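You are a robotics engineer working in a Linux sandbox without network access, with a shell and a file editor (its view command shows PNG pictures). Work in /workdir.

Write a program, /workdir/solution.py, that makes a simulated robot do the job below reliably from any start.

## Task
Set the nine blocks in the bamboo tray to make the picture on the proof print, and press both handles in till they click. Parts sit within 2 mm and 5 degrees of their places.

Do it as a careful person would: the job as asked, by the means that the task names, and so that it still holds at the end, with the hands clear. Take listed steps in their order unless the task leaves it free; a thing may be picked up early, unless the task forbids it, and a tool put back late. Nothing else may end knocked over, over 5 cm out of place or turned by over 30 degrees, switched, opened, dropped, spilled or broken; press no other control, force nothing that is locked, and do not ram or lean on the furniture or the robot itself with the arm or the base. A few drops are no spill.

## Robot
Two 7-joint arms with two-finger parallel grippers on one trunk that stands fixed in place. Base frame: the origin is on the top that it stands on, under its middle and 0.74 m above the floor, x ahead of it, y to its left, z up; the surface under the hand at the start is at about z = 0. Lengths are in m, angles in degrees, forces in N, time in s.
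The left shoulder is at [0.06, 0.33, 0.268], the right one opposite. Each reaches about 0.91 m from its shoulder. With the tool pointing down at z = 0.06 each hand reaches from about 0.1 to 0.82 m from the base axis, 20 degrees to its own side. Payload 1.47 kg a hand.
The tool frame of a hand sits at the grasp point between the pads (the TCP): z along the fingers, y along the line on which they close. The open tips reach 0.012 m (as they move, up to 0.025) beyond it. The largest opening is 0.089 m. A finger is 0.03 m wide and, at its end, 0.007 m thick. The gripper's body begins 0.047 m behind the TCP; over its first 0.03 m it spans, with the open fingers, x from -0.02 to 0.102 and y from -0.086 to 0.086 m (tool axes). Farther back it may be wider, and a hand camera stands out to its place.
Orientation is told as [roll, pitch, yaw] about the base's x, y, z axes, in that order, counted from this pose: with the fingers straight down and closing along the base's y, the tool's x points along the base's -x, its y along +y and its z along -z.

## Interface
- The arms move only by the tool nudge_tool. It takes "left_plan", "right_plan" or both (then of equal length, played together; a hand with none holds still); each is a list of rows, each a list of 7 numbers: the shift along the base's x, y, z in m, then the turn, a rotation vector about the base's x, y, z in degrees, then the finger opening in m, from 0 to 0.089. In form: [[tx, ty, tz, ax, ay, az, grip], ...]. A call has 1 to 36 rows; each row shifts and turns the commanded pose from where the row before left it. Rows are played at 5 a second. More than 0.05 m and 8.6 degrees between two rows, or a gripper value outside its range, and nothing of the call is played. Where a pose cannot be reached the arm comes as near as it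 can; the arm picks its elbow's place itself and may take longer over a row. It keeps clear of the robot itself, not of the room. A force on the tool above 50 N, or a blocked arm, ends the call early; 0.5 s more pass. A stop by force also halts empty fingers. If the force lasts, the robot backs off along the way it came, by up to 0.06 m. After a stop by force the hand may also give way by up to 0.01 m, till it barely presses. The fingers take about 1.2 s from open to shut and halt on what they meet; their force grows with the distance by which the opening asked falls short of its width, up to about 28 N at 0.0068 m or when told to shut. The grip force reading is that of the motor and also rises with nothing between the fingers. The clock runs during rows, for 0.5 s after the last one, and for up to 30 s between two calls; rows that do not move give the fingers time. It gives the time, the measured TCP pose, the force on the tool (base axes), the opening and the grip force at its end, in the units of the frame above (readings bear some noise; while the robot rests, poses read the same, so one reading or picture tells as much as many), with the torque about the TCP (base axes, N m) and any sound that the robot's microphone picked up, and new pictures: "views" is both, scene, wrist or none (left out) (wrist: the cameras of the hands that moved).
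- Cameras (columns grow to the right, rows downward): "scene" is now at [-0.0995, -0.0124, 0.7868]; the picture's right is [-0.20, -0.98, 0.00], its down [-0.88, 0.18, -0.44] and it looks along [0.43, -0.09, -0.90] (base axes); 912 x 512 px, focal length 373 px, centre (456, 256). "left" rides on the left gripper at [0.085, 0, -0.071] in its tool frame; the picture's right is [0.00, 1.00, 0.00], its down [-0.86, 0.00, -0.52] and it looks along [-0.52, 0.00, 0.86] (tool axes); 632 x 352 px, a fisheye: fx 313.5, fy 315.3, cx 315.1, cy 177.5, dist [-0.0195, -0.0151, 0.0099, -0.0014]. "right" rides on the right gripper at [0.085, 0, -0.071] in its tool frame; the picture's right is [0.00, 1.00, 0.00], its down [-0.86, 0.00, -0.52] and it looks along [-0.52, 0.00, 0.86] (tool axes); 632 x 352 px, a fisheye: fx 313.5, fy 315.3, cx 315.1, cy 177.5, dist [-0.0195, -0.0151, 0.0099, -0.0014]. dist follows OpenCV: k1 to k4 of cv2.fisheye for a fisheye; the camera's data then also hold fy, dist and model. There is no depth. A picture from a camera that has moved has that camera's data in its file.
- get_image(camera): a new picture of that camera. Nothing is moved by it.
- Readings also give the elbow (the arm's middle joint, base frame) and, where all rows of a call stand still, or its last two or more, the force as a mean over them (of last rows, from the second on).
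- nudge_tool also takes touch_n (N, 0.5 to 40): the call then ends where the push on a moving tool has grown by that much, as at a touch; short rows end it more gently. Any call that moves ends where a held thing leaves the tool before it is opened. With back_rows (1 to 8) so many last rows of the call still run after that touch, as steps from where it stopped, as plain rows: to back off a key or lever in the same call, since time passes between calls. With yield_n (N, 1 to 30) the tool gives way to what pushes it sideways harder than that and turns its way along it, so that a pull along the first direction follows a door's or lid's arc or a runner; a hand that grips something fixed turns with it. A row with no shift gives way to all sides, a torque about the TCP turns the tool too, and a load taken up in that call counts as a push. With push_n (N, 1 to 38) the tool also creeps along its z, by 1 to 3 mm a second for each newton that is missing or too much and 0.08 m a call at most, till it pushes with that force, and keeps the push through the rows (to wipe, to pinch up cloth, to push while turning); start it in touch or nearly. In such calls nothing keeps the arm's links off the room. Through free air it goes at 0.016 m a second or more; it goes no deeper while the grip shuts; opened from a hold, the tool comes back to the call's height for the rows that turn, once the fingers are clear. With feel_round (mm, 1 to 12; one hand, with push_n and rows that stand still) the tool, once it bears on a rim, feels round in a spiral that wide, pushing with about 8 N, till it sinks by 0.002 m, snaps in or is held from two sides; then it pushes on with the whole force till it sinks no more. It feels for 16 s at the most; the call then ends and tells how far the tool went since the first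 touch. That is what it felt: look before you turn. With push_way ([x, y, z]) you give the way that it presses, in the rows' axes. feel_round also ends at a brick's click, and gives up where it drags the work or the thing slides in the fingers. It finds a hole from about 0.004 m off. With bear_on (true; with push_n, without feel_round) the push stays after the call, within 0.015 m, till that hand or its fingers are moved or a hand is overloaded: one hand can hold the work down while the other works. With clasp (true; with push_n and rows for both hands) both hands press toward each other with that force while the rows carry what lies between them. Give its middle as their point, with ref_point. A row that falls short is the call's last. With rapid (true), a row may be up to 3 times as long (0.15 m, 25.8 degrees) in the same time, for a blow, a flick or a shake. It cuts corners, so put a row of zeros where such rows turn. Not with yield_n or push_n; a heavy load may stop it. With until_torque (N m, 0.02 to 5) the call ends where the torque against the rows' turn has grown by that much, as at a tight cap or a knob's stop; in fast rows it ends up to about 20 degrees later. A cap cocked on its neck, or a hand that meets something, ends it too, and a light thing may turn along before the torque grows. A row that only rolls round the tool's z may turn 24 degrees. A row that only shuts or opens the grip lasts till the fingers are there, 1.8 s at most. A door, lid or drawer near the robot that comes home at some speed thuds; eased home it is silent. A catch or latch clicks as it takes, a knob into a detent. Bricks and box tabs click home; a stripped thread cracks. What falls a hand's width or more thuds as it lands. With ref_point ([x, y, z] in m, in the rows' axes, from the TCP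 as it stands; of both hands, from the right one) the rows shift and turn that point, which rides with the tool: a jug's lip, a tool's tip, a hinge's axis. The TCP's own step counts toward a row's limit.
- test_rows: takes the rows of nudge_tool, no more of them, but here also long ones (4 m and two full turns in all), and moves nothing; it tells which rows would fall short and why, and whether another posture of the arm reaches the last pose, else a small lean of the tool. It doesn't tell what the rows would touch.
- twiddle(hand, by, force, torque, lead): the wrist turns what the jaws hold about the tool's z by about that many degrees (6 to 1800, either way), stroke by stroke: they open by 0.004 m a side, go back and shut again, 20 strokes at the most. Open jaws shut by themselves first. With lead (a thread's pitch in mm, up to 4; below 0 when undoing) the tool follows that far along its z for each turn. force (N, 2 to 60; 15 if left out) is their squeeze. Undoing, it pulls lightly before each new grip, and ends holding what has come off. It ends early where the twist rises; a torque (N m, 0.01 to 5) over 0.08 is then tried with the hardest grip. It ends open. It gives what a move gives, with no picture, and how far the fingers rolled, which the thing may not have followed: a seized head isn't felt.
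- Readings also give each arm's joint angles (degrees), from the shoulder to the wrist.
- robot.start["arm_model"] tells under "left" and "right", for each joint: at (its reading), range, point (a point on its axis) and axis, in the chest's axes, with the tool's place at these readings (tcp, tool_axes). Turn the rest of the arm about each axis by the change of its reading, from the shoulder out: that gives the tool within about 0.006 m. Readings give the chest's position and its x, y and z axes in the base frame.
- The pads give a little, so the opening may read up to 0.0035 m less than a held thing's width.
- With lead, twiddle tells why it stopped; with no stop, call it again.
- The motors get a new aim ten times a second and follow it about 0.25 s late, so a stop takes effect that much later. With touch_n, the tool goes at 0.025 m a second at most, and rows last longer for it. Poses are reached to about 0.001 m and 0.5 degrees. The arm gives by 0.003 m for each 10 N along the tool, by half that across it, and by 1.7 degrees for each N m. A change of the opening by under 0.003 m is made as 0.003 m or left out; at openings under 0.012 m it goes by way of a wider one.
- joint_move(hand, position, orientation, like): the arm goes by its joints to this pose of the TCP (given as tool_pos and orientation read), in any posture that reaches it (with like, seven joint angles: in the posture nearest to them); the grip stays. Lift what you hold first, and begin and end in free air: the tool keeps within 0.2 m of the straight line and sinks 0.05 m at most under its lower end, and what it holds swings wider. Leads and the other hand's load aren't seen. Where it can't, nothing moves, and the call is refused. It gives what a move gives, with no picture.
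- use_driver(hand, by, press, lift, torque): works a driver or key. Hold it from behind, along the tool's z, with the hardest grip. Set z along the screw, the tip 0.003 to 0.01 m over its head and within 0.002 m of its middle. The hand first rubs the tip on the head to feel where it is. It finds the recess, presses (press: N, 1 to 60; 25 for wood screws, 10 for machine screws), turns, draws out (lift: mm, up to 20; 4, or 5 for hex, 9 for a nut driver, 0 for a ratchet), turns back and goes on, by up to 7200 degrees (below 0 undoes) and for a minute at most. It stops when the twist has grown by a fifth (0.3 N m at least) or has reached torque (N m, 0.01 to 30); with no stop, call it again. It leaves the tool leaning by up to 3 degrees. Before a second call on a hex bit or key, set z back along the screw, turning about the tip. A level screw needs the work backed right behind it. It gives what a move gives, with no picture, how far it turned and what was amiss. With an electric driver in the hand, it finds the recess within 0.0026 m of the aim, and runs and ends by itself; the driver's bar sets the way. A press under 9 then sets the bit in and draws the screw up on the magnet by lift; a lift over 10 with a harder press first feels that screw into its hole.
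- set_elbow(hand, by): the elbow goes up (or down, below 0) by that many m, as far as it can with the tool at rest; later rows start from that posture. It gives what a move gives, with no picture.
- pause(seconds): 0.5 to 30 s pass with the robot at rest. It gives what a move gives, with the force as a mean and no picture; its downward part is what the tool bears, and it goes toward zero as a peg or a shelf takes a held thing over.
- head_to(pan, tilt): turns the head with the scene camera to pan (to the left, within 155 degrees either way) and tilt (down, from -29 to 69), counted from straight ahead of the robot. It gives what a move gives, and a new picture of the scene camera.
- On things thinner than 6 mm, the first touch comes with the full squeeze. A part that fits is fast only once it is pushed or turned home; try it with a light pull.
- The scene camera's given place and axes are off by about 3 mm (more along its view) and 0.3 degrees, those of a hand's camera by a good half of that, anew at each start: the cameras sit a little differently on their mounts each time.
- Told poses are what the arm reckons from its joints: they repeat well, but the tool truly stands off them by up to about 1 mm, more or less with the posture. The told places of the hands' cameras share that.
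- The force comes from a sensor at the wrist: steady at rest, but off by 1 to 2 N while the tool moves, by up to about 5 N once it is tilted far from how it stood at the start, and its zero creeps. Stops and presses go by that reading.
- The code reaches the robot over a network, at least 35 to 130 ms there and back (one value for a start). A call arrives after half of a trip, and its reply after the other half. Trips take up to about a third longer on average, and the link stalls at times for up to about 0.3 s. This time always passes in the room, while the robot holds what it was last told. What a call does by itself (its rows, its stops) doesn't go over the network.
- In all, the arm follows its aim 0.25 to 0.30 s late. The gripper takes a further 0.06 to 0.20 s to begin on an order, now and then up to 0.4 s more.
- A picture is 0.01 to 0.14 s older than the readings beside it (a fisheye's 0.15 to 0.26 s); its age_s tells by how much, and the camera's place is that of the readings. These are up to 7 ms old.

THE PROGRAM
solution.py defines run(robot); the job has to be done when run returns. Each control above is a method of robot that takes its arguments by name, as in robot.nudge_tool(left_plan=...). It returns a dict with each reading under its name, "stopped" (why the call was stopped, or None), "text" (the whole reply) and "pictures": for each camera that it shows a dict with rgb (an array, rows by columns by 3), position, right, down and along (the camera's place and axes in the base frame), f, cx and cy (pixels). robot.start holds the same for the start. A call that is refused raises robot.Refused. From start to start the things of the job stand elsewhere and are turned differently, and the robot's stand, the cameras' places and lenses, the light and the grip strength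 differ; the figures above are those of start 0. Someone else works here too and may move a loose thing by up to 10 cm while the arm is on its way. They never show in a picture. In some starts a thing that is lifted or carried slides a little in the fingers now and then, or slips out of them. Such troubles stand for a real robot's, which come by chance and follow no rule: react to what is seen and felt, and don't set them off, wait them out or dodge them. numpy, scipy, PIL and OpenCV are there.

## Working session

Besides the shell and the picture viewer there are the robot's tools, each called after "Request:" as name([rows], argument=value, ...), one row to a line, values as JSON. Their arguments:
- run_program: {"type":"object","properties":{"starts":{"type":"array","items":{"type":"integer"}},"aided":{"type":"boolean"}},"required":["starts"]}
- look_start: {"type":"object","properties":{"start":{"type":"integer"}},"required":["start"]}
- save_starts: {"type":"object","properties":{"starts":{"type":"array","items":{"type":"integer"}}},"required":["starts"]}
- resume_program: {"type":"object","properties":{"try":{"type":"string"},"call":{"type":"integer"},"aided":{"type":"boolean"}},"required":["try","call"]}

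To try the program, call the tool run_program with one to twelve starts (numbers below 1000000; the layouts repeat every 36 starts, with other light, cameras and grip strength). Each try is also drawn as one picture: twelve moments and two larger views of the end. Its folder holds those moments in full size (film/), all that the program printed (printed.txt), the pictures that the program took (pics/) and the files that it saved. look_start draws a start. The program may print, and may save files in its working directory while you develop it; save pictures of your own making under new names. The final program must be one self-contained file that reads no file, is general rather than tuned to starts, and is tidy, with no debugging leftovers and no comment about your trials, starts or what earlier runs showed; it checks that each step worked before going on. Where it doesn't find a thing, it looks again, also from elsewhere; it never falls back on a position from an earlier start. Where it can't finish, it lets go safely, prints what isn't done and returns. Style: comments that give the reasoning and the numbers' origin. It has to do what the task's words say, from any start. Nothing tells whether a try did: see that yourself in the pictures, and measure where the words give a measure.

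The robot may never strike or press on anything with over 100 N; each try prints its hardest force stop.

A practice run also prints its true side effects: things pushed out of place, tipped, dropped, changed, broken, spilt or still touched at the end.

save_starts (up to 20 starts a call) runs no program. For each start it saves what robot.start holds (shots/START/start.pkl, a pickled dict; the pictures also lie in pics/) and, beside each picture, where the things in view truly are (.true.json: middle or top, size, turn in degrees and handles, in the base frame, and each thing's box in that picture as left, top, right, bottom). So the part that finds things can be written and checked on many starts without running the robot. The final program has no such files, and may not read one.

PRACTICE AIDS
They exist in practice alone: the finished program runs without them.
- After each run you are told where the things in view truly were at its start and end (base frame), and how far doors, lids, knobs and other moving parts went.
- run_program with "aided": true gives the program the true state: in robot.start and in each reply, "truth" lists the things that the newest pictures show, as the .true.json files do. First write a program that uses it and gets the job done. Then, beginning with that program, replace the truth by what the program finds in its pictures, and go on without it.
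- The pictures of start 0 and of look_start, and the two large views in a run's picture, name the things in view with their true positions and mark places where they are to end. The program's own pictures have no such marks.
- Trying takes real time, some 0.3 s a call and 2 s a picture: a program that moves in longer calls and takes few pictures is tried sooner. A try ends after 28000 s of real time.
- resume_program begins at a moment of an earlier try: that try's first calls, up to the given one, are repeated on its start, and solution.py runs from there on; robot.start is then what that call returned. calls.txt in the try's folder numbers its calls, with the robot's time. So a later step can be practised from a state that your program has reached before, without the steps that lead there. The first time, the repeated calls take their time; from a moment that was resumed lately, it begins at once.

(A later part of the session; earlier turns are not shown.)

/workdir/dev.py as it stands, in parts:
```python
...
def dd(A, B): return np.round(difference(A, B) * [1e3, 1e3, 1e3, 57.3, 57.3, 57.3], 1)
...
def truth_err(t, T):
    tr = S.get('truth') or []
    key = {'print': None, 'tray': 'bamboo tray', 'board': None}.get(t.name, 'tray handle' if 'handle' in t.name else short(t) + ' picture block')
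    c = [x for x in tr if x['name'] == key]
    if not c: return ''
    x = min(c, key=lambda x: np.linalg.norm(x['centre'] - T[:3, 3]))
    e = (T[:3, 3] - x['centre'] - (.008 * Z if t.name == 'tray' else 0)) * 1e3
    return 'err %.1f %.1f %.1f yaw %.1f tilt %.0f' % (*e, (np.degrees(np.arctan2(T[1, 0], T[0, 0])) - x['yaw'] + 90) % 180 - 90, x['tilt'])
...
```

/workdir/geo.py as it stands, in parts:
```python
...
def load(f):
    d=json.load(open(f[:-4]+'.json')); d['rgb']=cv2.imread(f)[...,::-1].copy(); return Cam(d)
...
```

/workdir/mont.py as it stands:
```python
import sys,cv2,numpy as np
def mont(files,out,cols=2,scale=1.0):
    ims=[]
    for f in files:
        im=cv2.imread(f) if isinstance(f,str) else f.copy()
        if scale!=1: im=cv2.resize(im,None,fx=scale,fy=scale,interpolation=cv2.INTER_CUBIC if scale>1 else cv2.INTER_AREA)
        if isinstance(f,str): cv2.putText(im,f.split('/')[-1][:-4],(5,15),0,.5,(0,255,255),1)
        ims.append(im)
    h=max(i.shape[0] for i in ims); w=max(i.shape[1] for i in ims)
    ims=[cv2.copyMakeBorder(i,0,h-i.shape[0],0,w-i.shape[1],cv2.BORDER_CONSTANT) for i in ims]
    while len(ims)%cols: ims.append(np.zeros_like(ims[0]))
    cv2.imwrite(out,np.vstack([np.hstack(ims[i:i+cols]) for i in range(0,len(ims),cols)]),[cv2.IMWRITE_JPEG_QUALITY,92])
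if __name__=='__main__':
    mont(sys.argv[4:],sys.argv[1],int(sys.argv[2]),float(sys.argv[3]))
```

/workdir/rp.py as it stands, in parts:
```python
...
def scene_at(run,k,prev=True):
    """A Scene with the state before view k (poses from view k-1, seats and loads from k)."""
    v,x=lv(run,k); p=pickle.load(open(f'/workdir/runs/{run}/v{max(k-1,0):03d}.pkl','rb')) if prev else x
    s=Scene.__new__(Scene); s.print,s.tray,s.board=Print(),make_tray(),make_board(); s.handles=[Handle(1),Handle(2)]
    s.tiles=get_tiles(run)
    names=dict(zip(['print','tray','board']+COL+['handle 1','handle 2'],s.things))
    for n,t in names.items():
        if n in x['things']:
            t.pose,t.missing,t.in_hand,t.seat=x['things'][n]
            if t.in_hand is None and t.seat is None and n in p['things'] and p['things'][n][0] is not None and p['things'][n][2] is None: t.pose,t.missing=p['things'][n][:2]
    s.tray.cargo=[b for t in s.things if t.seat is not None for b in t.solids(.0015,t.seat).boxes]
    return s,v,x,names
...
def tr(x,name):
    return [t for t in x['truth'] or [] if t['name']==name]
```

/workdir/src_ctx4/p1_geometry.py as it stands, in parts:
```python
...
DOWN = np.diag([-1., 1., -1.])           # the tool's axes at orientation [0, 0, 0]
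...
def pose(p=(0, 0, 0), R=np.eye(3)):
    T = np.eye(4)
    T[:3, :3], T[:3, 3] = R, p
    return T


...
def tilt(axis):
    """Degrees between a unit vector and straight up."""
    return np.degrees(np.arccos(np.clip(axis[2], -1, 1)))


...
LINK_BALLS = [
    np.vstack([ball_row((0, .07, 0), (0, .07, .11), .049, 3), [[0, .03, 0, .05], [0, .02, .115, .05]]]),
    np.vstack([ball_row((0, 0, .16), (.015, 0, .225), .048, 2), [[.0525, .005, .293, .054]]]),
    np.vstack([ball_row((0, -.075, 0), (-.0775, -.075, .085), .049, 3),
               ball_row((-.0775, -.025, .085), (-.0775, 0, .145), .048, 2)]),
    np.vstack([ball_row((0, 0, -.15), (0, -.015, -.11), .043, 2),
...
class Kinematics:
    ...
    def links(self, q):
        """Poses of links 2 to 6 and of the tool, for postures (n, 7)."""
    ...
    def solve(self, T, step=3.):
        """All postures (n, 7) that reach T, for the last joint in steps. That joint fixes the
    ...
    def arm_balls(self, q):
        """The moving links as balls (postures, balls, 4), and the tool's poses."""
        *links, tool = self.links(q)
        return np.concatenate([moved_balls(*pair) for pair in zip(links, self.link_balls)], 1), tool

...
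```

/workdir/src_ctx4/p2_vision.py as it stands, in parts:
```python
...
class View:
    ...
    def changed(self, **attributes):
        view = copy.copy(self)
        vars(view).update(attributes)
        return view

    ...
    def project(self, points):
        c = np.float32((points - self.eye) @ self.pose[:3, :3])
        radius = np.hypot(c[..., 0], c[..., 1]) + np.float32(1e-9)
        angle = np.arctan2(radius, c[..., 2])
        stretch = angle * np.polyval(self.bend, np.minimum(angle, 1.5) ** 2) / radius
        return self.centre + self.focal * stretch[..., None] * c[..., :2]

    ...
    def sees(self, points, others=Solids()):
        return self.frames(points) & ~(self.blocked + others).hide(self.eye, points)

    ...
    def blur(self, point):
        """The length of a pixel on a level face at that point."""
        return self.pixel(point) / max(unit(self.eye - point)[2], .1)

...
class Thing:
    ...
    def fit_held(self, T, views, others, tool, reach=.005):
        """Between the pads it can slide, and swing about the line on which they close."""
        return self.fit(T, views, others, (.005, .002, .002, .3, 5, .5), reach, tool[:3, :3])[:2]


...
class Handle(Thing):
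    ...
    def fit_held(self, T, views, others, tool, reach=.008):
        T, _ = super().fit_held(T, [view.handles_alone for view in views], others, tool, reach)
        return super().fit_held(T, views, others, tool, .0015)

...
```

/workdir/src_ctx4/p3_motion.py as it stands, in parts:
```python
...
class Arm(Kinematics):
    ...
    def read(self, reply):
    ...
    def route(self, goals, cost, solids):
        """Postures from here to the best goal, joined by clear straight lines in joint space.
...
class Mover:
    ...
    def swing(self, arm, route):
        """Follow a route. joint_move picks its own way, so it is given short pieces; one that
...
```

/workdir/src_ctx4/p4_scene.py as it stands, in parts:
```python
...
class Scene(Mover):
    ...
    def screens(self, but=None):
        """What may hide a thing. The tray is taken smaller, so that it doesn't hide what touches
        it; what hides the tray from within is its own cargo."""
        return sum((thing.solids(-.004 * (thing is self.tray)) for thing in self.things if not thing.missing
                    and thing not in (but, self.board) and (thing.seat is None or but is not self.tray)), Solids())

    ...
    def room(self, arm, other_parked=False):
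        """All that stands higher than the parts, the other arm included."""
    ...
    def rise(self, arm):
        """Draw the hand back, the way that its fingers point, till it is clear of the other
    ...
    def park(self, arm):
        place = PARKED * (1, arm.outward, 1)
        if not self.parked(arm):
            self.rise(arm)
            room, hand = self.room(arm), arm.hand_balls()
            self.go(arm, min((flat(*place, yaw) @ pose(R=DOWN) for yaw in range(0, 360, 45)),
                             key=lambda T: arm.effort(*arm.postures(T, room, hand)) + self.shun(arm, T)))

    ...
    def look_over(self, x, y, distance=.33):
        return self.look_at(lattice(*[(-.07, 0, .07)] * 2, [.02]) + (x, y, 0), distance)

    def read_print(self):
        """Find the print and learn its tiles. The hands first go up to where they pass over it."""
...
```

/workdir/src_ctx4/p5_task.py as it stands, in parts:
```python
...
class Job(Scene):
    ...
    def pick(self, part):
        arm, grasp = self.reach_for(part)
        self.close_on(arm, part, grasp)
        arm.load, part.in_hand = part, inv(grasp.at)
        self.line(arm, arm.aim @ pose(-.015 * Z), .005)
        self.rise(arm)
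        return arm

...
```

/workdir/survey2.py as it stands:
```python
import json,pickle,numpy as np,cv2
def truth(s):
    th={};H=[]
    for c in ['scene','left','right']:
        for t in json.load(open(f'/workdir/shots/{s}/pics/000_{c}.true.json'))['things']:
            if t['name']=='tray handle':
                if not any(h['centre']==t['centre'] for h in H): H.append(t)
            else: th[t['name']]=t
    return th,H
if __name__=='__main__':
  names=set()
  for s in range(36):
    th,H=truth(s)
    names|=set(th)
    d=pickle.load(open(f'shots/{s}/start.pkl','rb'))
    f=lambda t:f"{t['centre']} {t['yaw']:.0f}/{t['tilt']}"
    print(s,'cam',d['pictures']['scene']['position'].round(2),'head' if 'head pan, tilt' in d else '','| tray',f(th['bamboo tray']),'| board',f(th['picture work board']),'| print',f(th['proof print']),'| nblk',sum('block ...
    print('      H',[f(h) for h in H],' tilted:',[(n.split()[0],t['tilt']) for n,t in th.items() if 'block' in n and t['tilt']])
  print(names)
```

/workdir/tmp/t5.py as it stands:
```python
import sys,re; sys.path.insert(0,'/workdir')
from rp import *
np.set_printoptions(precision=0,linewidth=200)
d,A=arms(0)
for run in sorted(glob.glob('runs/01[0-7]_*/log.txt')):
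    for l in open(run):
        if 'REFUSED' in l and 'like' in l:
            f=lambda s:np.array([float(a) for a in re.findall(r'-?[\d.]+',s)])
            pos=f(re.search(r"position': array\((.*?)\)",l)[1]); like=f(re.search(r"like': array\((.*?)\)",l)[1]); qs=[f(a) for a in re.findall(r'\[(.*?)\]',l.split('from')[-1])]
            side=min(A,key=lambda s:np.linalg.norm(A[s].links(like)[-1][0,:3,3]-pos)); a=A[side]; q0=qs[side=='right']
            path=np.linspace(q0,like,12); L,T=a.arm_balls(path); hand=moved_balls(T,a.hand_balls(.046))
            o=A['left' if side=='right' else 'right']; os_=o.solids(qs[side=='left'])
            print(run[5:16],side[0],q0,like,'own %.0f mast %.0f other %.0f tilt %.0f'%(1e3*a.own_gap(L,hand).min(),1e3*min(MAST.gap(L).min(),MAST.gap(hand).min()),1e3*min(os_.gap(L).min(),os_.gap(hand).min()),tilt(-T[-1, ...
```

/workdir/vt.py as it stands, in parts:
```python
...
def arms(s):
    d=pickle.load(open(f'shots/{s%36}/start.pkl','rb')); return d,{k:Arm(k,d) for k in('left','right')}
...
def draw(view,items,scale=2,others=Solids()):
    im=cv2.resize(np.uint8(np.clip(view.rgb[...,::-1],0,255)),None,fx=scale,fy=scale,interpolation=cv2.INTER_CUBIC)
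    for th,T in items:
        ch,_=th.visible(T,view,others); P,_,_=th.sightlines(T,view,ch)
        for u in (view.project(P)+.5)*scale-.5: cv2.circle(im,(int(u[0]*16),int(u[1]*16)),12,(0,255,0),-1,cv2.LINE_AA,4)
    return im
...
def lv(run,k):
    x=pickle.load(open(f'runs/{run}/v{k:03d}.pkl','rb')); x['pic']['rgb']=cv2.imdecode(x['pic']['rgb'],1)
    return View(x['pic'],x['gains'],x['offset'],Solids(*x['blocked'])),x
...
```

```bash
cd /workdir; export OMP_NUM_THREADS=1; sed -i "s/runs\/01\[0-7\]_/runs\/01[5-7]_/; s/if 'REFUSED' in l and 'like' in l:/if 'REFUSED' in l and 'like' in l and ' from ' in l:/" tmp/t5.py; grep -h REFUSED runs/017_start0/log.txt | head -2; python3 tmp/t5.py
```

```text
 212.3   REFUSED 140 joint_move joint_move was refused: it found no way there; nothing moved {'position': array([-0.075, -0.465,  0.175]), 'orientation': array([-32.661,  11.959, -97.977]), 'like': array([-118.297,  -14.203,   28.193,  153.401,  150.742,  -58.085,   22.6  ])} from [  50.2  -58.9  -24.   124.9  -21.9  110.2 -150.7] [-138.4  -32.9  -12.4  159.8  143.3  -60.1   74.2]
 431.5   REFUSED 299 joint_move joint_move was refused: it found no way there; nothing moved {'position': array([ 0.39 , -0.11 ,  0.218]), 'orientation': array([ 41.492,  19.877, 167.22 ]), 'like': array([135.674,   1.957, -85.696, 130.836,  72.398,  24.647, -31.567])} from [118.2  -8.1 -78.8 137.2 112.1 -10.2  52.6] [  4.6 -48.8  -6.2 126.5  -4.7 102.1 -90.3]
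017_start0/ r [-138.  -33.  -12.  160.  143.  -60.   74.] [-118.  -14.   28.  153.  151.  -58.   23.] own 13 mast 191 other 438 tilt 35
017_start0/ l [118.  -8. -79. 137. 112. -10.  53.] [136.   2. -86. 131.  72.  25. -32.] own 226 mast 258 other 226 tilt 45
017_start0/ r [  50.  -43.  -60.  157.  135.  -57. -109.] [ 44. -26. -41. 154. 100.  -6. -71.] own 82 mast 212 other 434 tilt 46
017_start13 l [ -9.  21.  72. 133.  66.  -1.  76.] [-43.  29. 101. 142. 142. -51.  86.] own 81 mast 159 other 219 tilt 0
017_start13 l [-112.   30.  140.  162.   93.  -18.  138.] [-125.   28.  144.  161.  156.  -45.  126.] own 11 mast 231 other 431 tilt 1
017_start13 l [-61.   6.  63. 134. -91.  16. -86.] [ -70.  -28.   55.  154. -149.  -48.  -70.] own 38 mast 189 other 397 tilt 0
017_start9/ r [ 136.   -7.  -25.  149.  152.  -49. -105.] [123. -10. -39. 148.  68.  -3. -62.] own 111 mast 1 other 162 tilt 41
017_start9/ l [ 120.   37.  -88.  126. -147.  -54.   29.] [103.  32. -61. 115. -64.   0. -54.] own 180 mast 107 other 184 tilt 54
017_start9/ l [  64.  -34.  -31.  164.  158.  -47. -137.] [ 91. -15. -47. 150.  82.  -2. -89.] own 27 mast 221 other 385 tilt 42
017_start9/ l [ 117.  -23.  -72.  139.  119.  -14. -133.] [123.  -8. -74. 137.  65.  15. -90.] own 213 mast 272 other 242 tilt 44
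017_start9/ l [ 128.  -23.  -79.  143.  151.  -56. -111.] [132.  -3. -81. 139.  87.  -5. -84.] own 127 mast 205 other 335 tilt 42
017_start9/ l [ 145.  -13.  -92.  134.  100.  -15. -102.] [136.  15. -83. 135.  22.  46. -54.] own 227 mast 168 other 189 tilt 0
017_start9/ r [117. -23. -70. 144. 168. -27. 147.] [118. -18. -58. 144.  82.   9.  46.] own 156 mast 132 other 256 tilt 51
017_start9/ l [ 96. -30. -48. 157. 151. -48. -76.] [108. -11. -52. 144.  80.  -2.  35.] own 65 mast 212 other 309 tilt 43
017_start9/ l [140. -19. -83. 129. 136. -14. -29.] [142.   8. -84. 129.  90.  21.  47.] own 219 mast 205 other 191 tilt 50
017_start9/ l [168. -31. -97. 112. 137. -18. -24.] [ 159.   -6. -109.  127.  100.    7.  -22.] own 213 mast 245 other 191 tilt 53
017_start9/ l [  77.  -22.  -40.  150.   71.    3. -150.] [  94.  -28.  -45.  157.  153.  -47. -138.] own 67 mast 178 other 355 tilt 0
017_start9/ l [120. -30. -48. 154. 106. -24. -40.] [125.   0. -62. 139.  71.  14. -94.] own 157 mast 161 other 176 tilt 39
017_start9/ l [-44. -42.  36. 141. -66.  28.  74.] [ -40.  -30.   55.  157. -147.  -49.   46.] own 18 mast 124 other 384 tilt 2
017_start9/ l [ -30.  -30.   47.  157. -151.  -48.   52.] [-19.  -7.  53. 142. -85.  -1. 101.] own 18 mast 149 other 338 tilt 43
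017_start9/ l [-36. -14.  68. 145. -67.  -8.  87.] [ -9.  16.  59. 127. -19.  46. 150.] own 160 mast 210 other 275 tilt 0
017_start9/ l [ 51. -79.  46. 150.  40. 101.  23.] [ 43. -86.   6. 154.  -1. 109.  45.] own 11 mast 38 other 273 tilt 8
017_start9/ l [105.  23. -60. 126. -69.  -5.  84.] [ 120.   36.  -87.  127. -148.  -53.   30.] own 180 mast 111 other 178 tilt 11
017_start9/ l [105. -21. -64. 147. 152. -47.  93.] [117.   7. -70. 135.  97.   4. 106.] own 114 mast 183 other 316 tilt 43
017_start9/ l [122.   9. -76. 135.  98.   6. 105.] [129.  34. -76. 123.  41.  56. 118.] own 255 mast 105 other 198 tilt 0
```

```bash
cd /workdir; export OMP_NUM_THREADS=1; cat > tmp/t6.py <<'E'
import sys; sys.path.insert(0,'/workdir')
from rp import *
run='017_start9'; c=[]
for k in range(240,801):
    x=pickle.load(open(f'runs/{run}/v{k:03d}.pkl','rb')); g=tr(x,'green picture block')
    if g and g[0]['centre'][1]<-.2:
        v,x=lv(run,k); P=np.array(g[0]['centre'])
        if v.sees(P[None])[0]: c.append((v.blur(P),k,g[0]))
c.sort(key=lambda a:a[0]); print(len(c),c[0])
ims=[]
for b,k,g in c[:60:10]:
    v,x=lv(run,k); u=v.project(np.array(g['centre'])).astype(int); im=np.pad(np.uint8(np.clip(v.rgb[...,::-1],0,255)),((80,80),(80,80),(0,0)))[u[1]:u[1]+160,u[0]:u[0]+160]; ims.append(cv2.resize(im,None,fx=2.5,fy=2.5)); print(k,b)
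mont(ims,'tmp/a.jpg',3)
E
python3 tmp/t6.py; sed -n 484,496p runs/017_start9/log.txt | cut -c1-330
```

```text
143 (np.float64(0.0009312101463296672), 792, {'name': 'green picture block', 'centre': [0.426, -0.325, 0.006], 'size': [0.046, 0.046, 0.012], 'yaw': 61.0, 'tilt': 180, 'foot_top_z': [0.0, 0.012]})
792 0.0009312101463296672
455 0.0009930531499705041
651 0.0012412525670078489
458 0.0017472022448070152
380 0.0018864080100023449
381 0.002090920917485054
2007.2   REFUSED 1340 joint_move joint_move was refused: it found no way there; nothing moved {'position': array([ 0.381, -0.034,  0.182]), 'orientation': array([  37.02 ,  -23.639, -125.433]), 'like': array([108.283, -10.983, -51.824, 144.48 ,  80.443,  -1.96 ,  35.   ])} from [ 96.1 -30.3 -47.6 157.2 150.6 -47.9 -76. ] [  37.8
2014.3   TROUBLE the left arm came out in another posture
2014.3   TROUBLE joint_move was refused: it found no way there; nothing moved
2014.3   REFUSED 1342 joint_move joint_move was refused: it found no way there; nothing moved {'position': array([ 0.347, -0.158,  0.231]), 'orientation': array([  34.711,  -38.428, -127.539]), 'like': array([141.969,   7.842, -83.851, 129.224,  89.92 ,  21.238,  46.55 ])} from [139.5 -19.1 -83.3 129.4 136.3 -13.5 -28.9] [  37.8
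2021.3   TROUBLE the left arm came out in another posture
2021.3   TROUBLE joint_move was refused: it found no way there; nothing moved
2021.3   REFUSED 1344 joint_move joint_move was refused: it found no way there; nothing moved {'position': array([ 0.455, -0.08 ,  0.229]), 'orientation': array([  53.296,   -0.833, -153.003]), 'like': array([ 159.399,   -6.296, -109.195,  127.439,  100.224,    7.276,  -22.2  ])} from [167.9 -31.  -97.4 111.6 137.2 -18.1 -24.3] 
2021.3   TROUBLE the block in row 2, column 1 slipped out of the fingers
2030.4 view 273 call 1348 left eye [ 0.387 -0.028  0.298] 1.2s
2034.5 view 274 call 1351 left eye [ 0.363 -0.047  0.298] 1.1s
2044.3 view 275 call 1356 right eye [ 0.473 -0.299  0.298] 1.0s
2049.7 view 276 call 1359 right eye [ 0.268 -0.145  0.297] 2.3s LOST tray MOVED 14 yellow(0.3731 -0.0135 0.0173 y-1.6 t0.5)err 3.1 4.5 -9.7 yaw -0.6 tilt 1
2057.1 view 277 call 1363 right eye [0.432 0.009 0.297] 1.9s MOVED 7 yellow(0.3679 -0.0181 0.0189 y-2.1 t8.2)err -2.1 -0.1 -8.1 yaw -1.1 tilt 1
```

View /workdir/tmp/a.jpg

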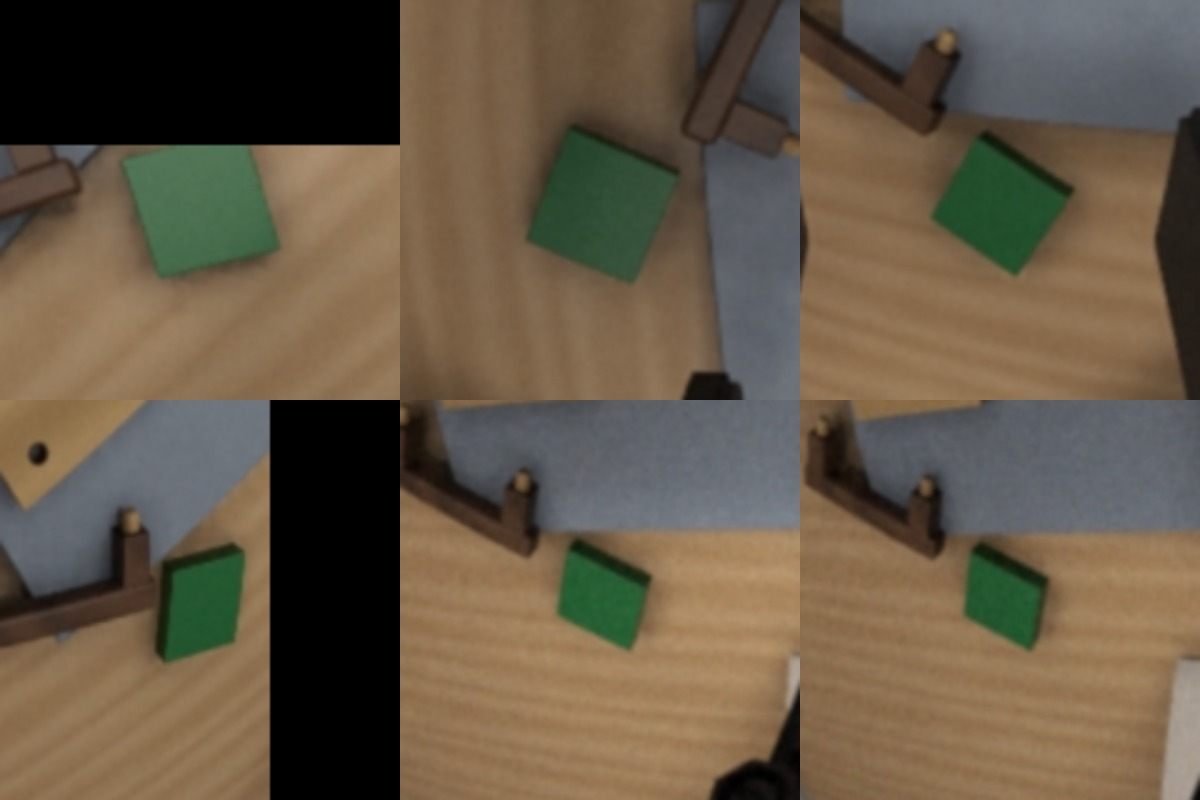

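```bash
cd /workdir; for s in 0 13 9; do awk '/close_on/{h=1} /== PICK|== INSPECT|slipped|landed/{h=0} /REFUSED/{printf "%s:%d ", $1, h}' runs/017_start$s/log.txt; echo; done; export OMP_NUM_THREADS=1; cat > tmp/t7.py <<'E'
import sys; sys.path.insert(0,'/workdir')
from rp import *
d,A=arms(0)
for run in ('017_start0','017_start13','017_start9'):
    n=len(glob.glob(f'runs/{run}/v*.pkl')); s={'left':'','right':''}
    for k in range(2,min(n,200)):
        x=pickle.load(open(f'runs/{run}/v{k:03d}.pkl','rb')); a=A[x['side']]; own=x['blocked'][1][-sum(len(l) for l in LINK_BALLS):]
        q=a.solve(x['tool'],2)
        if not len(q): continue
        L,_=a.arm_balls(q); q=q[np.abs(L-own).max((1,2)).argmin()]; held=any(t[2] is not None for t in x['things'].values())
        s[x['side']]+=('P' if q[5]>0 else 'N') if held else ('p' if q[5]>0 else 'n')
    print(run,s)
E
python3 tmp/t7.py
```

```text
212.3:1 431.5:1 1003.0:1 
158.9:1 370.2:0 680.1:1 
156.3:1 414.0:1 1014.4:1 1021.2:1 1030.5:1 1037.5:1 1092.8:1 2007.2:1 2014.3:1 2021.3:1 2155.4:1 2203.0:1 2741.1:0 2761.1:1 2768.1:1 3584.2:0 5585.9:1 5733.5:1 5740.7:1 
017_start0 {'left': 'pppppppPPpnnpnnNNnnNNNnnnNNNnnnNNnnNNnnnNNnnNNnnnNNnnNNnnNNNPPPPPPppPPpp', 'right': 'pppppppppPPPpnnNNnnnNnnnNNNnppPPppppppPPppppPPppnnnnnPppPP'}
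017_start13 {'left': 'nppppppPPPPPpppNNNNNppPPPPpnnNNNNNppPPpnnNNNNNnnppPPppPpppppppppppPPppPnnNNNNNnnNNNNnnnnnnnnnnNnnnNNnnnnNNNnnnnnnnnnnnNNnnNNNnnnnnnnnnnNNnnNNNNNnnNNNnnnnnnnnnNnnnNNnnNNnnNNnnNNnnNNnnnnnnnnnnNnnn', 'right': 'pppp'}
017_start9 {'left': 'ppppppnnnnNNppppPPPpppPPPppppppppppppppppppppppppppppppppppPPpnnppPpppppppppPp', 'right': 'pnppppppPPPPpnnnnPPpppPPPPPppPPPPPppPpppppppppppppppppppppppppppppppppppppppPpnnnNpppppPpppPpppPPPPPppPpppppPpppPpppPPPP'}
```

```bash
cd /workdir; export OMP_NUM_THREADS=1; sed -n 184,219p runs/017_start0/log.txt | cut -c1-170; cat > tmp/t8.py <<'E'
import sys; sys.path.insert(0,'/workdir')
from rp import *
s,v,x,N=scene_at('017_start0',117); t=N['handle 2']; _,x2=lv('017_start0',118)
T,sup=t.fit_held(t.pose,[v],s.screens(t),x2['tool']); print(sup,dd(t.pose,T),t.pose[:3,3],tr(x,'tray handle'))
v2=v.changed(rgb=v.rgb*2)
mont([draw(a,[(t,T)],4)[100:1000,700:1600] for a in (v2,v.handles_alone)],'tmp/a.jpg',2)
E
python3 tmp/t8.py
```

```text
 698.4 view 78 call 490 left eye [0.203 0.035 0.182] 0.1s
 698.4   in hand change [-0.4 -0.9  1.1 -0.1 -0.5  0.2] err -1.2 0.4 -0.3 yaw 0.1 tilt 1 tray (0.2630 -0.0497 0.0268 y-90.1 t0.2)
 705.6   touch z 0.0563 off [ 0.3  0.2 -0.2 -0.3 -0.2  0.2] F [-0.1 -0.3  0.7] True
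 706.9 view 79 call 497 left eye [0.205 0.035 0.125] 0.0s
 706.9   TROUBLE the tray is not where it was
 706.9   SET ASIDE purple
 722.1 == PICK purple
 728.5 view 80 call 507 left eye [0.238 0.213 0.174] 0.1s
 731.0 view 81 call 510 left eye [0.234 0.216 0.136] 0.1s
 731.0   close_on left purple (0.3110 0.1723 0.0177 y-29.9 t1.0) err -1.0 0.3 0.7 yaw 0.1 tilt 0 cost 0 yaw 90 lean 0 at [0.    0.    0.022] open 0.060
 743.0 view 82 call 519 left eye [0.203 0.035 0.182] 0.2s
 743.0   in hand change [-0.7 -0.9  0.2 -0.  -0.1  0.1] err -0.4 0.7 0.7 yaw -0.3 tilt 1 tray (0.2631 -0.0490 0.0267 y-90.0 t0.1)
 749.9   touch z 0.0565 off [ 0.2 -0.4  0.9 -0.4  0.2  0.2] F [ 0.  -0.6  0.4] True
 751.0 view 83 call 526 left eye [0.206 0.036 0.124] 0.0s
 751.0   TROUBLE the tray is not where it was
 751.0   SET ASIDE purple
 751.0   TROUBLE the block in row 3, column 2 slipped out of the fingers
 757.1 view 84 call 530 left eye [0.126 0.03  0.296] 1.0s found purple(0.2040 -0.0502 0.0351 y-89.4 t12.0)err 0.0 -0.2 4.1 yaw -1.4 tilt 5
 757.1 == PICK purple
 764.3 view 85 call 534 left eye [0.218 0.061 0.163] 0.2s
 767.0 view 86 call 537 left eye [0.199 0.048 0.143] 0.2s
 767.0   close_on left purple (0.2034 -0.0501 0.0309 y-88.7 t5.2) err -0.6 -0.1 -0.1 yaw -0.7 tilt 5 cost 40 yaw 90 lean 0 at [0.    0.    0.022] open 0.053
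 776.8 view 87 call 545 left eye [0.203 0.036 0.182] 0.2s
 776.8   in hand change [ 1.1 -0.8  0.1 -0.  -0.   0.1] err -0.4 0.4 0.1 yaw -0.1 tilt 1 tray (0.2624 -0.0492 0.0268 y-90.0 t0.1)
 783.8   touch z 0.0559 off [ 0.2  0.6  0.4 -0.1 -0.1 -0.1] F [ 0.1 -0.5  0.6] True
 784.9 view 88 call 552 left eye [0.205 0.035 0.124] 0.0s
 784.9   TROUBLE the tray is not where it was
 784.9   SET ASIDE purple
 800.5 == PICK purple
 806.7 view 89 call 562 left eye [0.236 0.212 0.175] 0.1s
 809.3 view 90 call 565 left eye [0.234 0.215 0.137] 0.1s
 809.3   close_on left purple (0.3093 0.1708 0.0177 y-29.9 t1.2) err -0.7 -0.2 0.7 yaw 0.1 tilt 0 cost 0 yaw 90 lean 0 at [0.    0.    0.022] open 0.060
 820.9 view 91 call 574 left eye [0.202 0.035 0.182] 0.2s
 820.9   in hand change [-0.6 -0.9  1.4 -0.   0.1 -0. ] err -0.4 -0.0 0.3 yaw -0.1 tilt 1 tray (0.2625 -0.0491 0.0267 y-90.0 t0.2)
 827.9   touch z 0.0570 off [-0.4  0.1  0.3 -0.3  0.1 -0. ] F [-0.7 -0.7  0.1] True
 829.0 view 92 call 581 left eye [0.205 0.037 0.125] 0.1s
0.7979670175665132 [ 0.3  1.5 -2.1 -0.   0.  -0. ] [0.262 0.058 0.049] [{'name': 'tray handle', 'centre': [0.262, 0.058, 0.049], 'size': [0.014, 0.104, 0.044], 'yaw': 90.0, 'tilt': 0, 'foot_top_z': [0.027, 0.071]}]
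```

View /workdir/tmp/a.jpg

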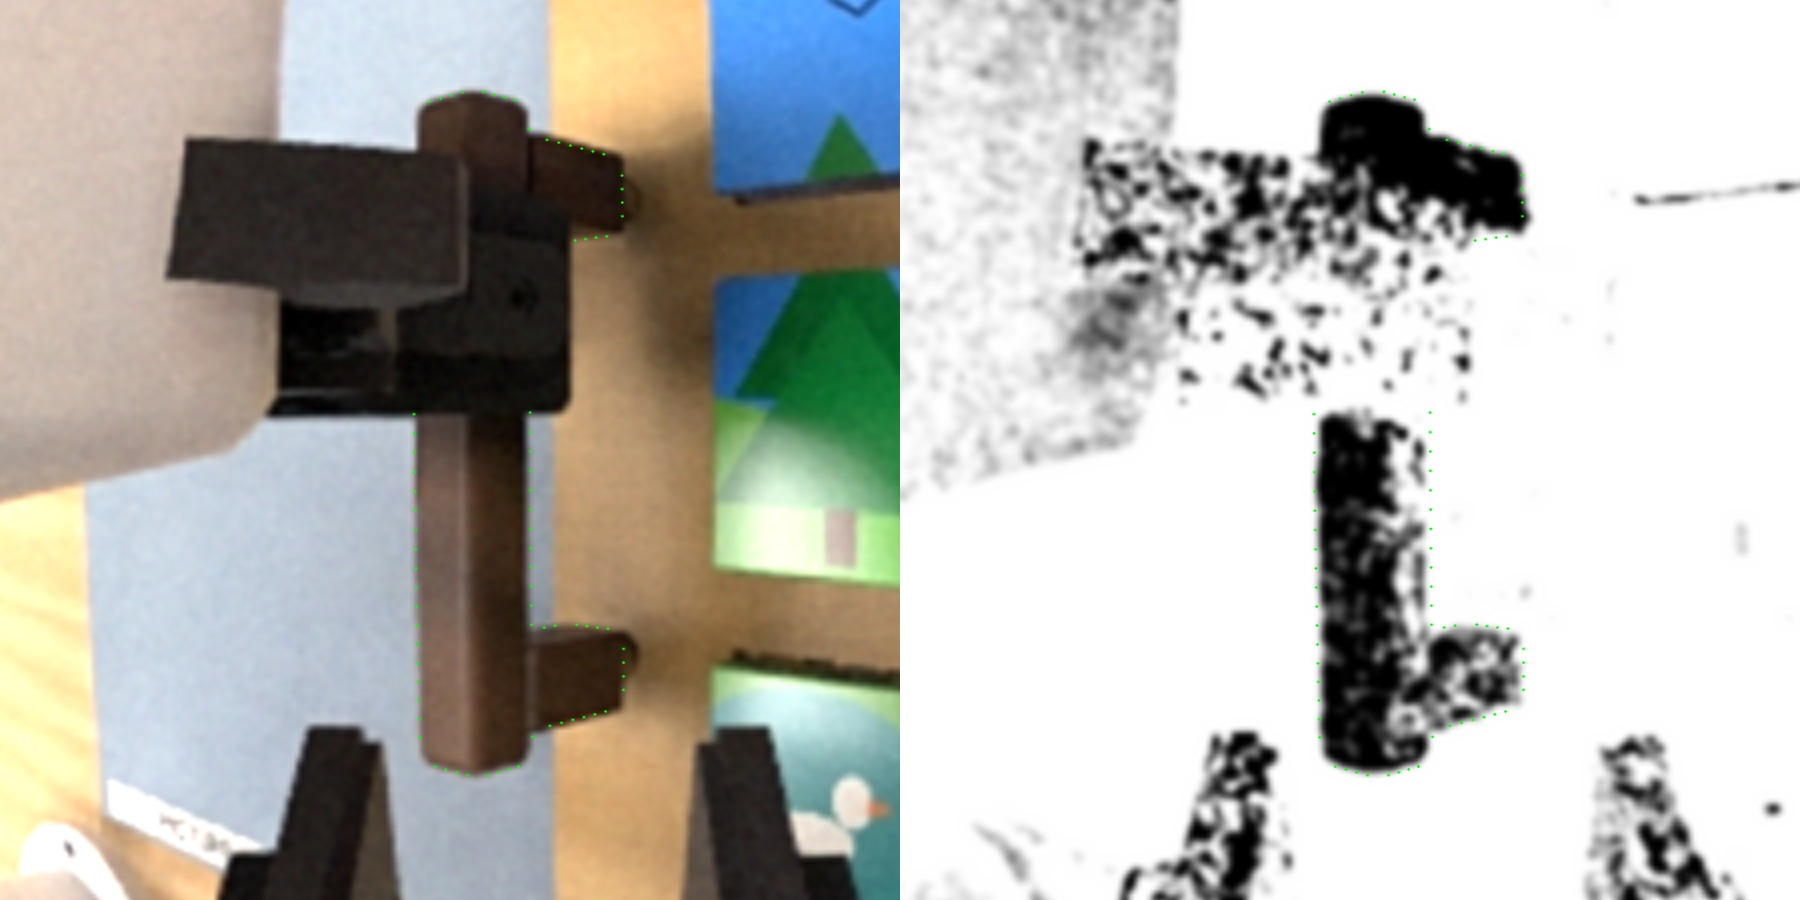

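```bash
cd /workdir; export OMP_NUM_THREADS=1; cat > exp10.py <<'E'
def run(robot):
    j = Job(robot); j.read_print(); j.look_over(.3, .25); j.look_over(.33, -.05)
    a = j.left; j.park(j.right)
    def jm(q, like=True):
        T = a.links(q)[-1][0]
        ang = Rotation.from_matrix(T[:3, :3] @ DOWN).as_euler('xyz', degrees=True)
        try:
            r = robot.joint_move(hand='left', position=T[:3, 3].tolist(), orientation=ang.tolist(), like=q.tolist())
        except robot.Refused as e:
            return 'REF t%.0f' % tilt(-T[:3, 2])
        a.read(r); a.aim = a.tool
        return 'ok t%.0f dq%.0f w%.0f' % (tilt(-T[:3, 2]), np.abs(a.q - q).max(), a.width * 1e3)
    def goto(q):
        j.rise(a); j.swing(a, a.route(q[None], np.zeros(1), j.room(a)))
    pairs = [([120, 37, -88, 126, -147, -54, 29], [103, 32, -61, 115, -64, 0, -54]), ([128, -23, -79, 143, 151, -56, -111], [132, -3, -81, 139, 87, -5, -84])]
    def tests(tag):
        for q0, q1 in np.array(pairs, float):
            goto(q0)
            for f in (1, .25, .5, .75, 1.5, 2):
                r = jm(q0 + f * (q1 - q0)); back = jm(q0) if r[:2] == 'ok' else ''
                print(tag, f, r, '| back', back)
                if back[:3] == 'REF': goto(q0)
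            print(tag, 'steps', [jm(q0 + f * (q1 - q0)) for f in np.arange(.25, 2.01, .25)])
    tests('bare')
    j.left.load = None
    p = j.tiles[2, 2]; j.other = lambda arm: j.right if arm is j.left else j.left
    j.using = lambda arm, point: 0 if arm is j.left else 1e4
    j.pick(p)
    tests('load')
E
sh mk.sh exp10.py; cat mk.sh
```

```text
python3 build.py solution.py src/p1_geometry.py src/p2_vision.py src/p3_motion.py src/p4_scene.py src/p5_task.py dev.py $1 && python3 -c "import ast;ast.parse(open('solution.py').read())"
```

Request:
run_program(starts=[9], aided=true)

```text
start 9: the program crashed; ended at 212 s after 114 calls; force stops 0; side effects: pic pink is still touched; picture: runs/018_start9/film.png
truly, at the start (base frame, m): bamboo tray middle [0.309, -0.076, 0.018], turned -2.0 degrees; blue picture block middle [0.132, -0.12, 0.016], turned -34.0 degrees; white picture block middle [0.191, 0.285, 0.017], turned 80.0 degrees; yellow picture block middle [0.409, 0.088, 0.012], turned -106.0 degrees; green picture block middle [0.117, -0.231, 0.012], turned 103.0 degrees; red picture block middle [0.23, 0.131, 0.017], turned 104.0 degrees; orange picture block middle [0.46, 0.237, 0.006], turned -152.0 degrees; teal picture block middle [0.404, -0.257, 0.012], turned -7.0 degrees; purple picture block middle [0.023, 0.112, 0.006], turned -46.0 degrees; pink picture block middle [0.269, 0.293, 0.017], turned 109.0 degrees; tray handle middle [0.172, -0.363, 0.018], turned 171.0 degrees; tray handle middle [0.351, -0.387, 0.018], turned -152.0 degrees; proof print middle [0.559, -0.078, 0.133], turned -91.0 degrees; picture work board middle [0.26, -0.048, 0.011], turned -90.0 degrees
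truly, at the end (base frame, m): bamboo tray middle [0.309, -0.076, 0.018], turned -2.0 degrees; blue picture block middle [0.132, -0.12, 0.016], turned -34.0 degrees; white picture block middle [0.191, 0.285, 0.017], turned 80.0 degrees; yellow picture block middle [0.409, 0.088, 0.012], turned -106.0 degrees; green picture block middle [0.117, -0.231, 0.012], turned 103.0 degrees; red picture block middle [0.23, 0.131, 0.017], turned 104.0 degrees; orange picture block middle [0.46, 0.237, 0.006], turned -152.0 degrees; teal picture block middle [0.404, -0.257, 0.012], turned -7.0 degrees; purple picture block middle [0.023, 0.112, 0.006], turned -46.0 degrees; pink picture block middle [0.241, 0.223, 0.1], turned 178.0 degrees; tray handle middle [0.172, -0.363, 0.018], turned 172.0 degrees; tray handle middle [0.351, -0.387, 0.018], turned -152.0 degrees; picture work board middle [0.26, -0.048, 0.011], turned -90.0 degrees; white printed t-shirt middle [0.186, 0.616, 0.024], its own corners (two of the hem, then the upper outer ends) [[0.179, 0.645, 0.001], [0.167, 0.623, 0.001], [0.209, 0.566, 0.001], [0.105, 0.632, 0.007]], the middle of its top edge [0.247, 0.616, 0.01], 23% lying open; proof print middle [0.559, -0.078, 0.133], turned -91.0 degrees
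bare 1 ok t54 dq2 w89 | back ok t11 dq2 w89
bare 0.25 ok t20 dq0 w89 | back ok t11 dq1 w89
bare 0.5 ok t36 dq2 w89 | back ok t11 dq2 w89
bare 0.75 ok t49 dq1 w89 | back ok t11 dq1 w89
bare 1.5 ok t39 dq3 w89 | back ok t11 dq1 w89
bare 2 ok t1 dq4 w89 | back ok t11 dq1 w89
bare steps ['ok t20 dq0 w89', 'ok t36 dq1 w89', 'ok t49 dq4 w89', 'ok t54 dq4 w89', 'ok t51 dq2 w89', 'ok t39 dq3 w89', 'ok t22 dq4 w89', 'ok t1 dq4 w89']
bare 1 ok t42 dq2 w89 | back ok t10 dq3 w89
bare 0.25 ok t13 dq1 w89 | back ok t10 dq2 w89
bare 0.5 ok t27 dq2 w89 | back ok t10 dq3 w89
bare 0.75 ok t37 dq2 w89 | back ok t10 dq3 w89
bare 1.5 ok t31 dq5 w89 | back ok t10 dq3 w89
bare 2 ok t1 dq3 w89 | back ok t10 dq3 w89
bare steps ['ok t13 dq1 w89', 'ok t27 dq1 w89', 'ok t37 dq2 w89', 'ok t42 dq1 w89', 'ok t39 dq3 w89', 'ok t31 dq4 w89', 'ok t17 dq3 w89', 'ok t1 dq3 w89']
load 1 REF t54 | back 
load 0.25 ok t20 dq0 w46 | back ok t11 dq1 w46
load 0.5 ok t36 dq1 w46 | back ok t11 dq1 w46
load 0.75 REF t49 | back 
load 1.5 REF t39 | back 
load 2 REF t1 | back 
load steps ['ok t20 dq0 w46', 'ok t36 dq2 w46', 'ok t49 dq3 w46', 'ok t54 dq2 w46', 'ok t51 dq1 w46', 'ok t39 dq4 w46', 'ok t22 dq4 w46', 'ok t1 dq4 w46']
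Traceback (most recent call last):
  File "solution.py", line 1993, in run
    tests('load')
    ~~~~~^^^^^^^^
  File "solution.py", line 1982, in tests
    goto(q0)
    ~~~~^^^^
  File "solution.py", line 1978, in goto
    j.rise(a); j.swing(a, a.route(q[None], np.zeros(1), j.room(a)))
               ~~~~~~~^^^^^^^^^^^^^^^^^^^^^^^^^^^^^^^^^^^^^^^^^^^^^
  File "solution.py", line 1098, in swing
    raise Trouble(f'the {arm.side} arm came out in another posture')
<run_path>.Trouble: the left arm came out in another posture
```

```bash
cd /workdir; export OMP_NUM_THREADS=1; cat > tmp/t9.py <<'E'
import sys,json,collections; sys.path.insert(0,'/workdir')
from vt import *
c=collections.defaultdict(list)
for s in range(36):
    seen={}
    for f in glob.glob(f'shots/{s}/**/*.true.json',recursive=True):
        d=json.load(open(f)); d=d if isinstance(d,list) else d.get('things',d)
        for t in d:
            if 'block' not in t['name'] and 'handle' not in t['name'] and t['name'] not in('bamboo tray','proof print','picture work board'): seen[t['name']]=(s,t.get('centre',t.get('top')),t.get('size'))
    for n,v in seen.items(): c[n].append(v)
for n,v in c.items(): print(n,len(v),v[:3])
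E
python3 tmp/t9.py | cut -c1-260; cat ed.py t_plan.py
```

```text
white printed t-shirt 16 [(3, [0.236, 0.666, 0.024], None), (7, [0.236, 0.665, 0.024], None), (11, [0.236, 0.666, 0.024], None)]
def edit(p):
    global s,path
    path='/workdir/'+p; s=open(path).read()
def rep(a,b):
    global s
    assert s.count(a)==1,(s.count(a),a)
    s=s.replace(a,b); open(path,'w').write(s)
def between(a,b,new):
    global s
    assert s.count(a)==1,(s.count(a),a)
    i=s.index(a); j=s.index(b,i+1) if b else len(s)
    s=s[:i]+new+s[j:]; open(path,'w').write(s)
from vt import *
for p in('p4_scene','p5_task'): exec(compile(open(f'/workdir/src/{p}.py').read(),p,'exec'))
import multiprocessing as mp
class R:
    Refused=Exception
def world(s):
    d,A=arms(s); r=R(); r.start=d; Job.take_in=lambda *a:None; J=Job(r); th,H=truth(s)
    J.print.pose=true_print(th); t=th['picture work board']; B=flat(*t['centre'][:2],0,t['yaw']); J.board.pose=B@pose((.29,0,HOLDER_TOP))
    t=th['bamboo tray']; J.accept(J.tray,flat(*t['centre'][:2],TRAY_TOP,t['yaw']),View(d['pictures']['left']))
    J.walls=Solids([(B@pose((1.14,0,0)),np.array([.5,2,2])),(B@pose((0,.925,0)),np.array([2,.5,2]))])
    for t in(J.print,J.board): t.missing=False
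    sup=J.supports()
    for i,c in enumerate(COL):
        if c+' picture block' not in th: continue
        b=Block(i//3,i%3,np.ones((48,48,3))); t=th[c+' picture block']; T=flat(*t['centre'],t['yaw'])
        if t['tilt']>1:
            c_=[varied(T,np.r_[0,0,0,np.radians(t['tilt'])*np.array([np.cos(a),np.sin(a),0])]) for a in np.radians(range(0,360,5))]
            S0=TABLE+J.board.solids()+J.tray.solids()
            T=max(c_,key=lambda T:S0.gap(moved_balls(T,b.outline)))
        b.pose=T; b.missing=False; b.c=c; J.tiles[i//3,i%3]=b
    for h,t in zip(J.handles,H):
        h.pose=flat(*t['centre'],t['yaw'])@turn(Y,t['tilt']); h.missing=False
    return J
def one(s):
    J=world(s); out=[]; t0=time.time(); todo=list(J.blocks)
    while todo:
        P=[J.plan(b) for b in todo]; k=np.argmin([p.cost for p in P]); b=todo.pop(k); p=P[k]
        if p.cost>400: out.append('%s%s t%.0f cost %.0f %s g%.0f'%(b.c,b.pose[:3,3].round(2),tilt(b.pose[:3,2]),p.cost,p.arm and p.arm.side,p.grasp.cost if p.arm else -1))
        b.pose=J.tray.pose@b.seats[0]
    return s,round(time.time()-t0),out
if __name__=='__main__':
    with mp.Pool(2) as p:
        for r in p.imap(one,range(24,36)): print(*r,flush=True)
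```

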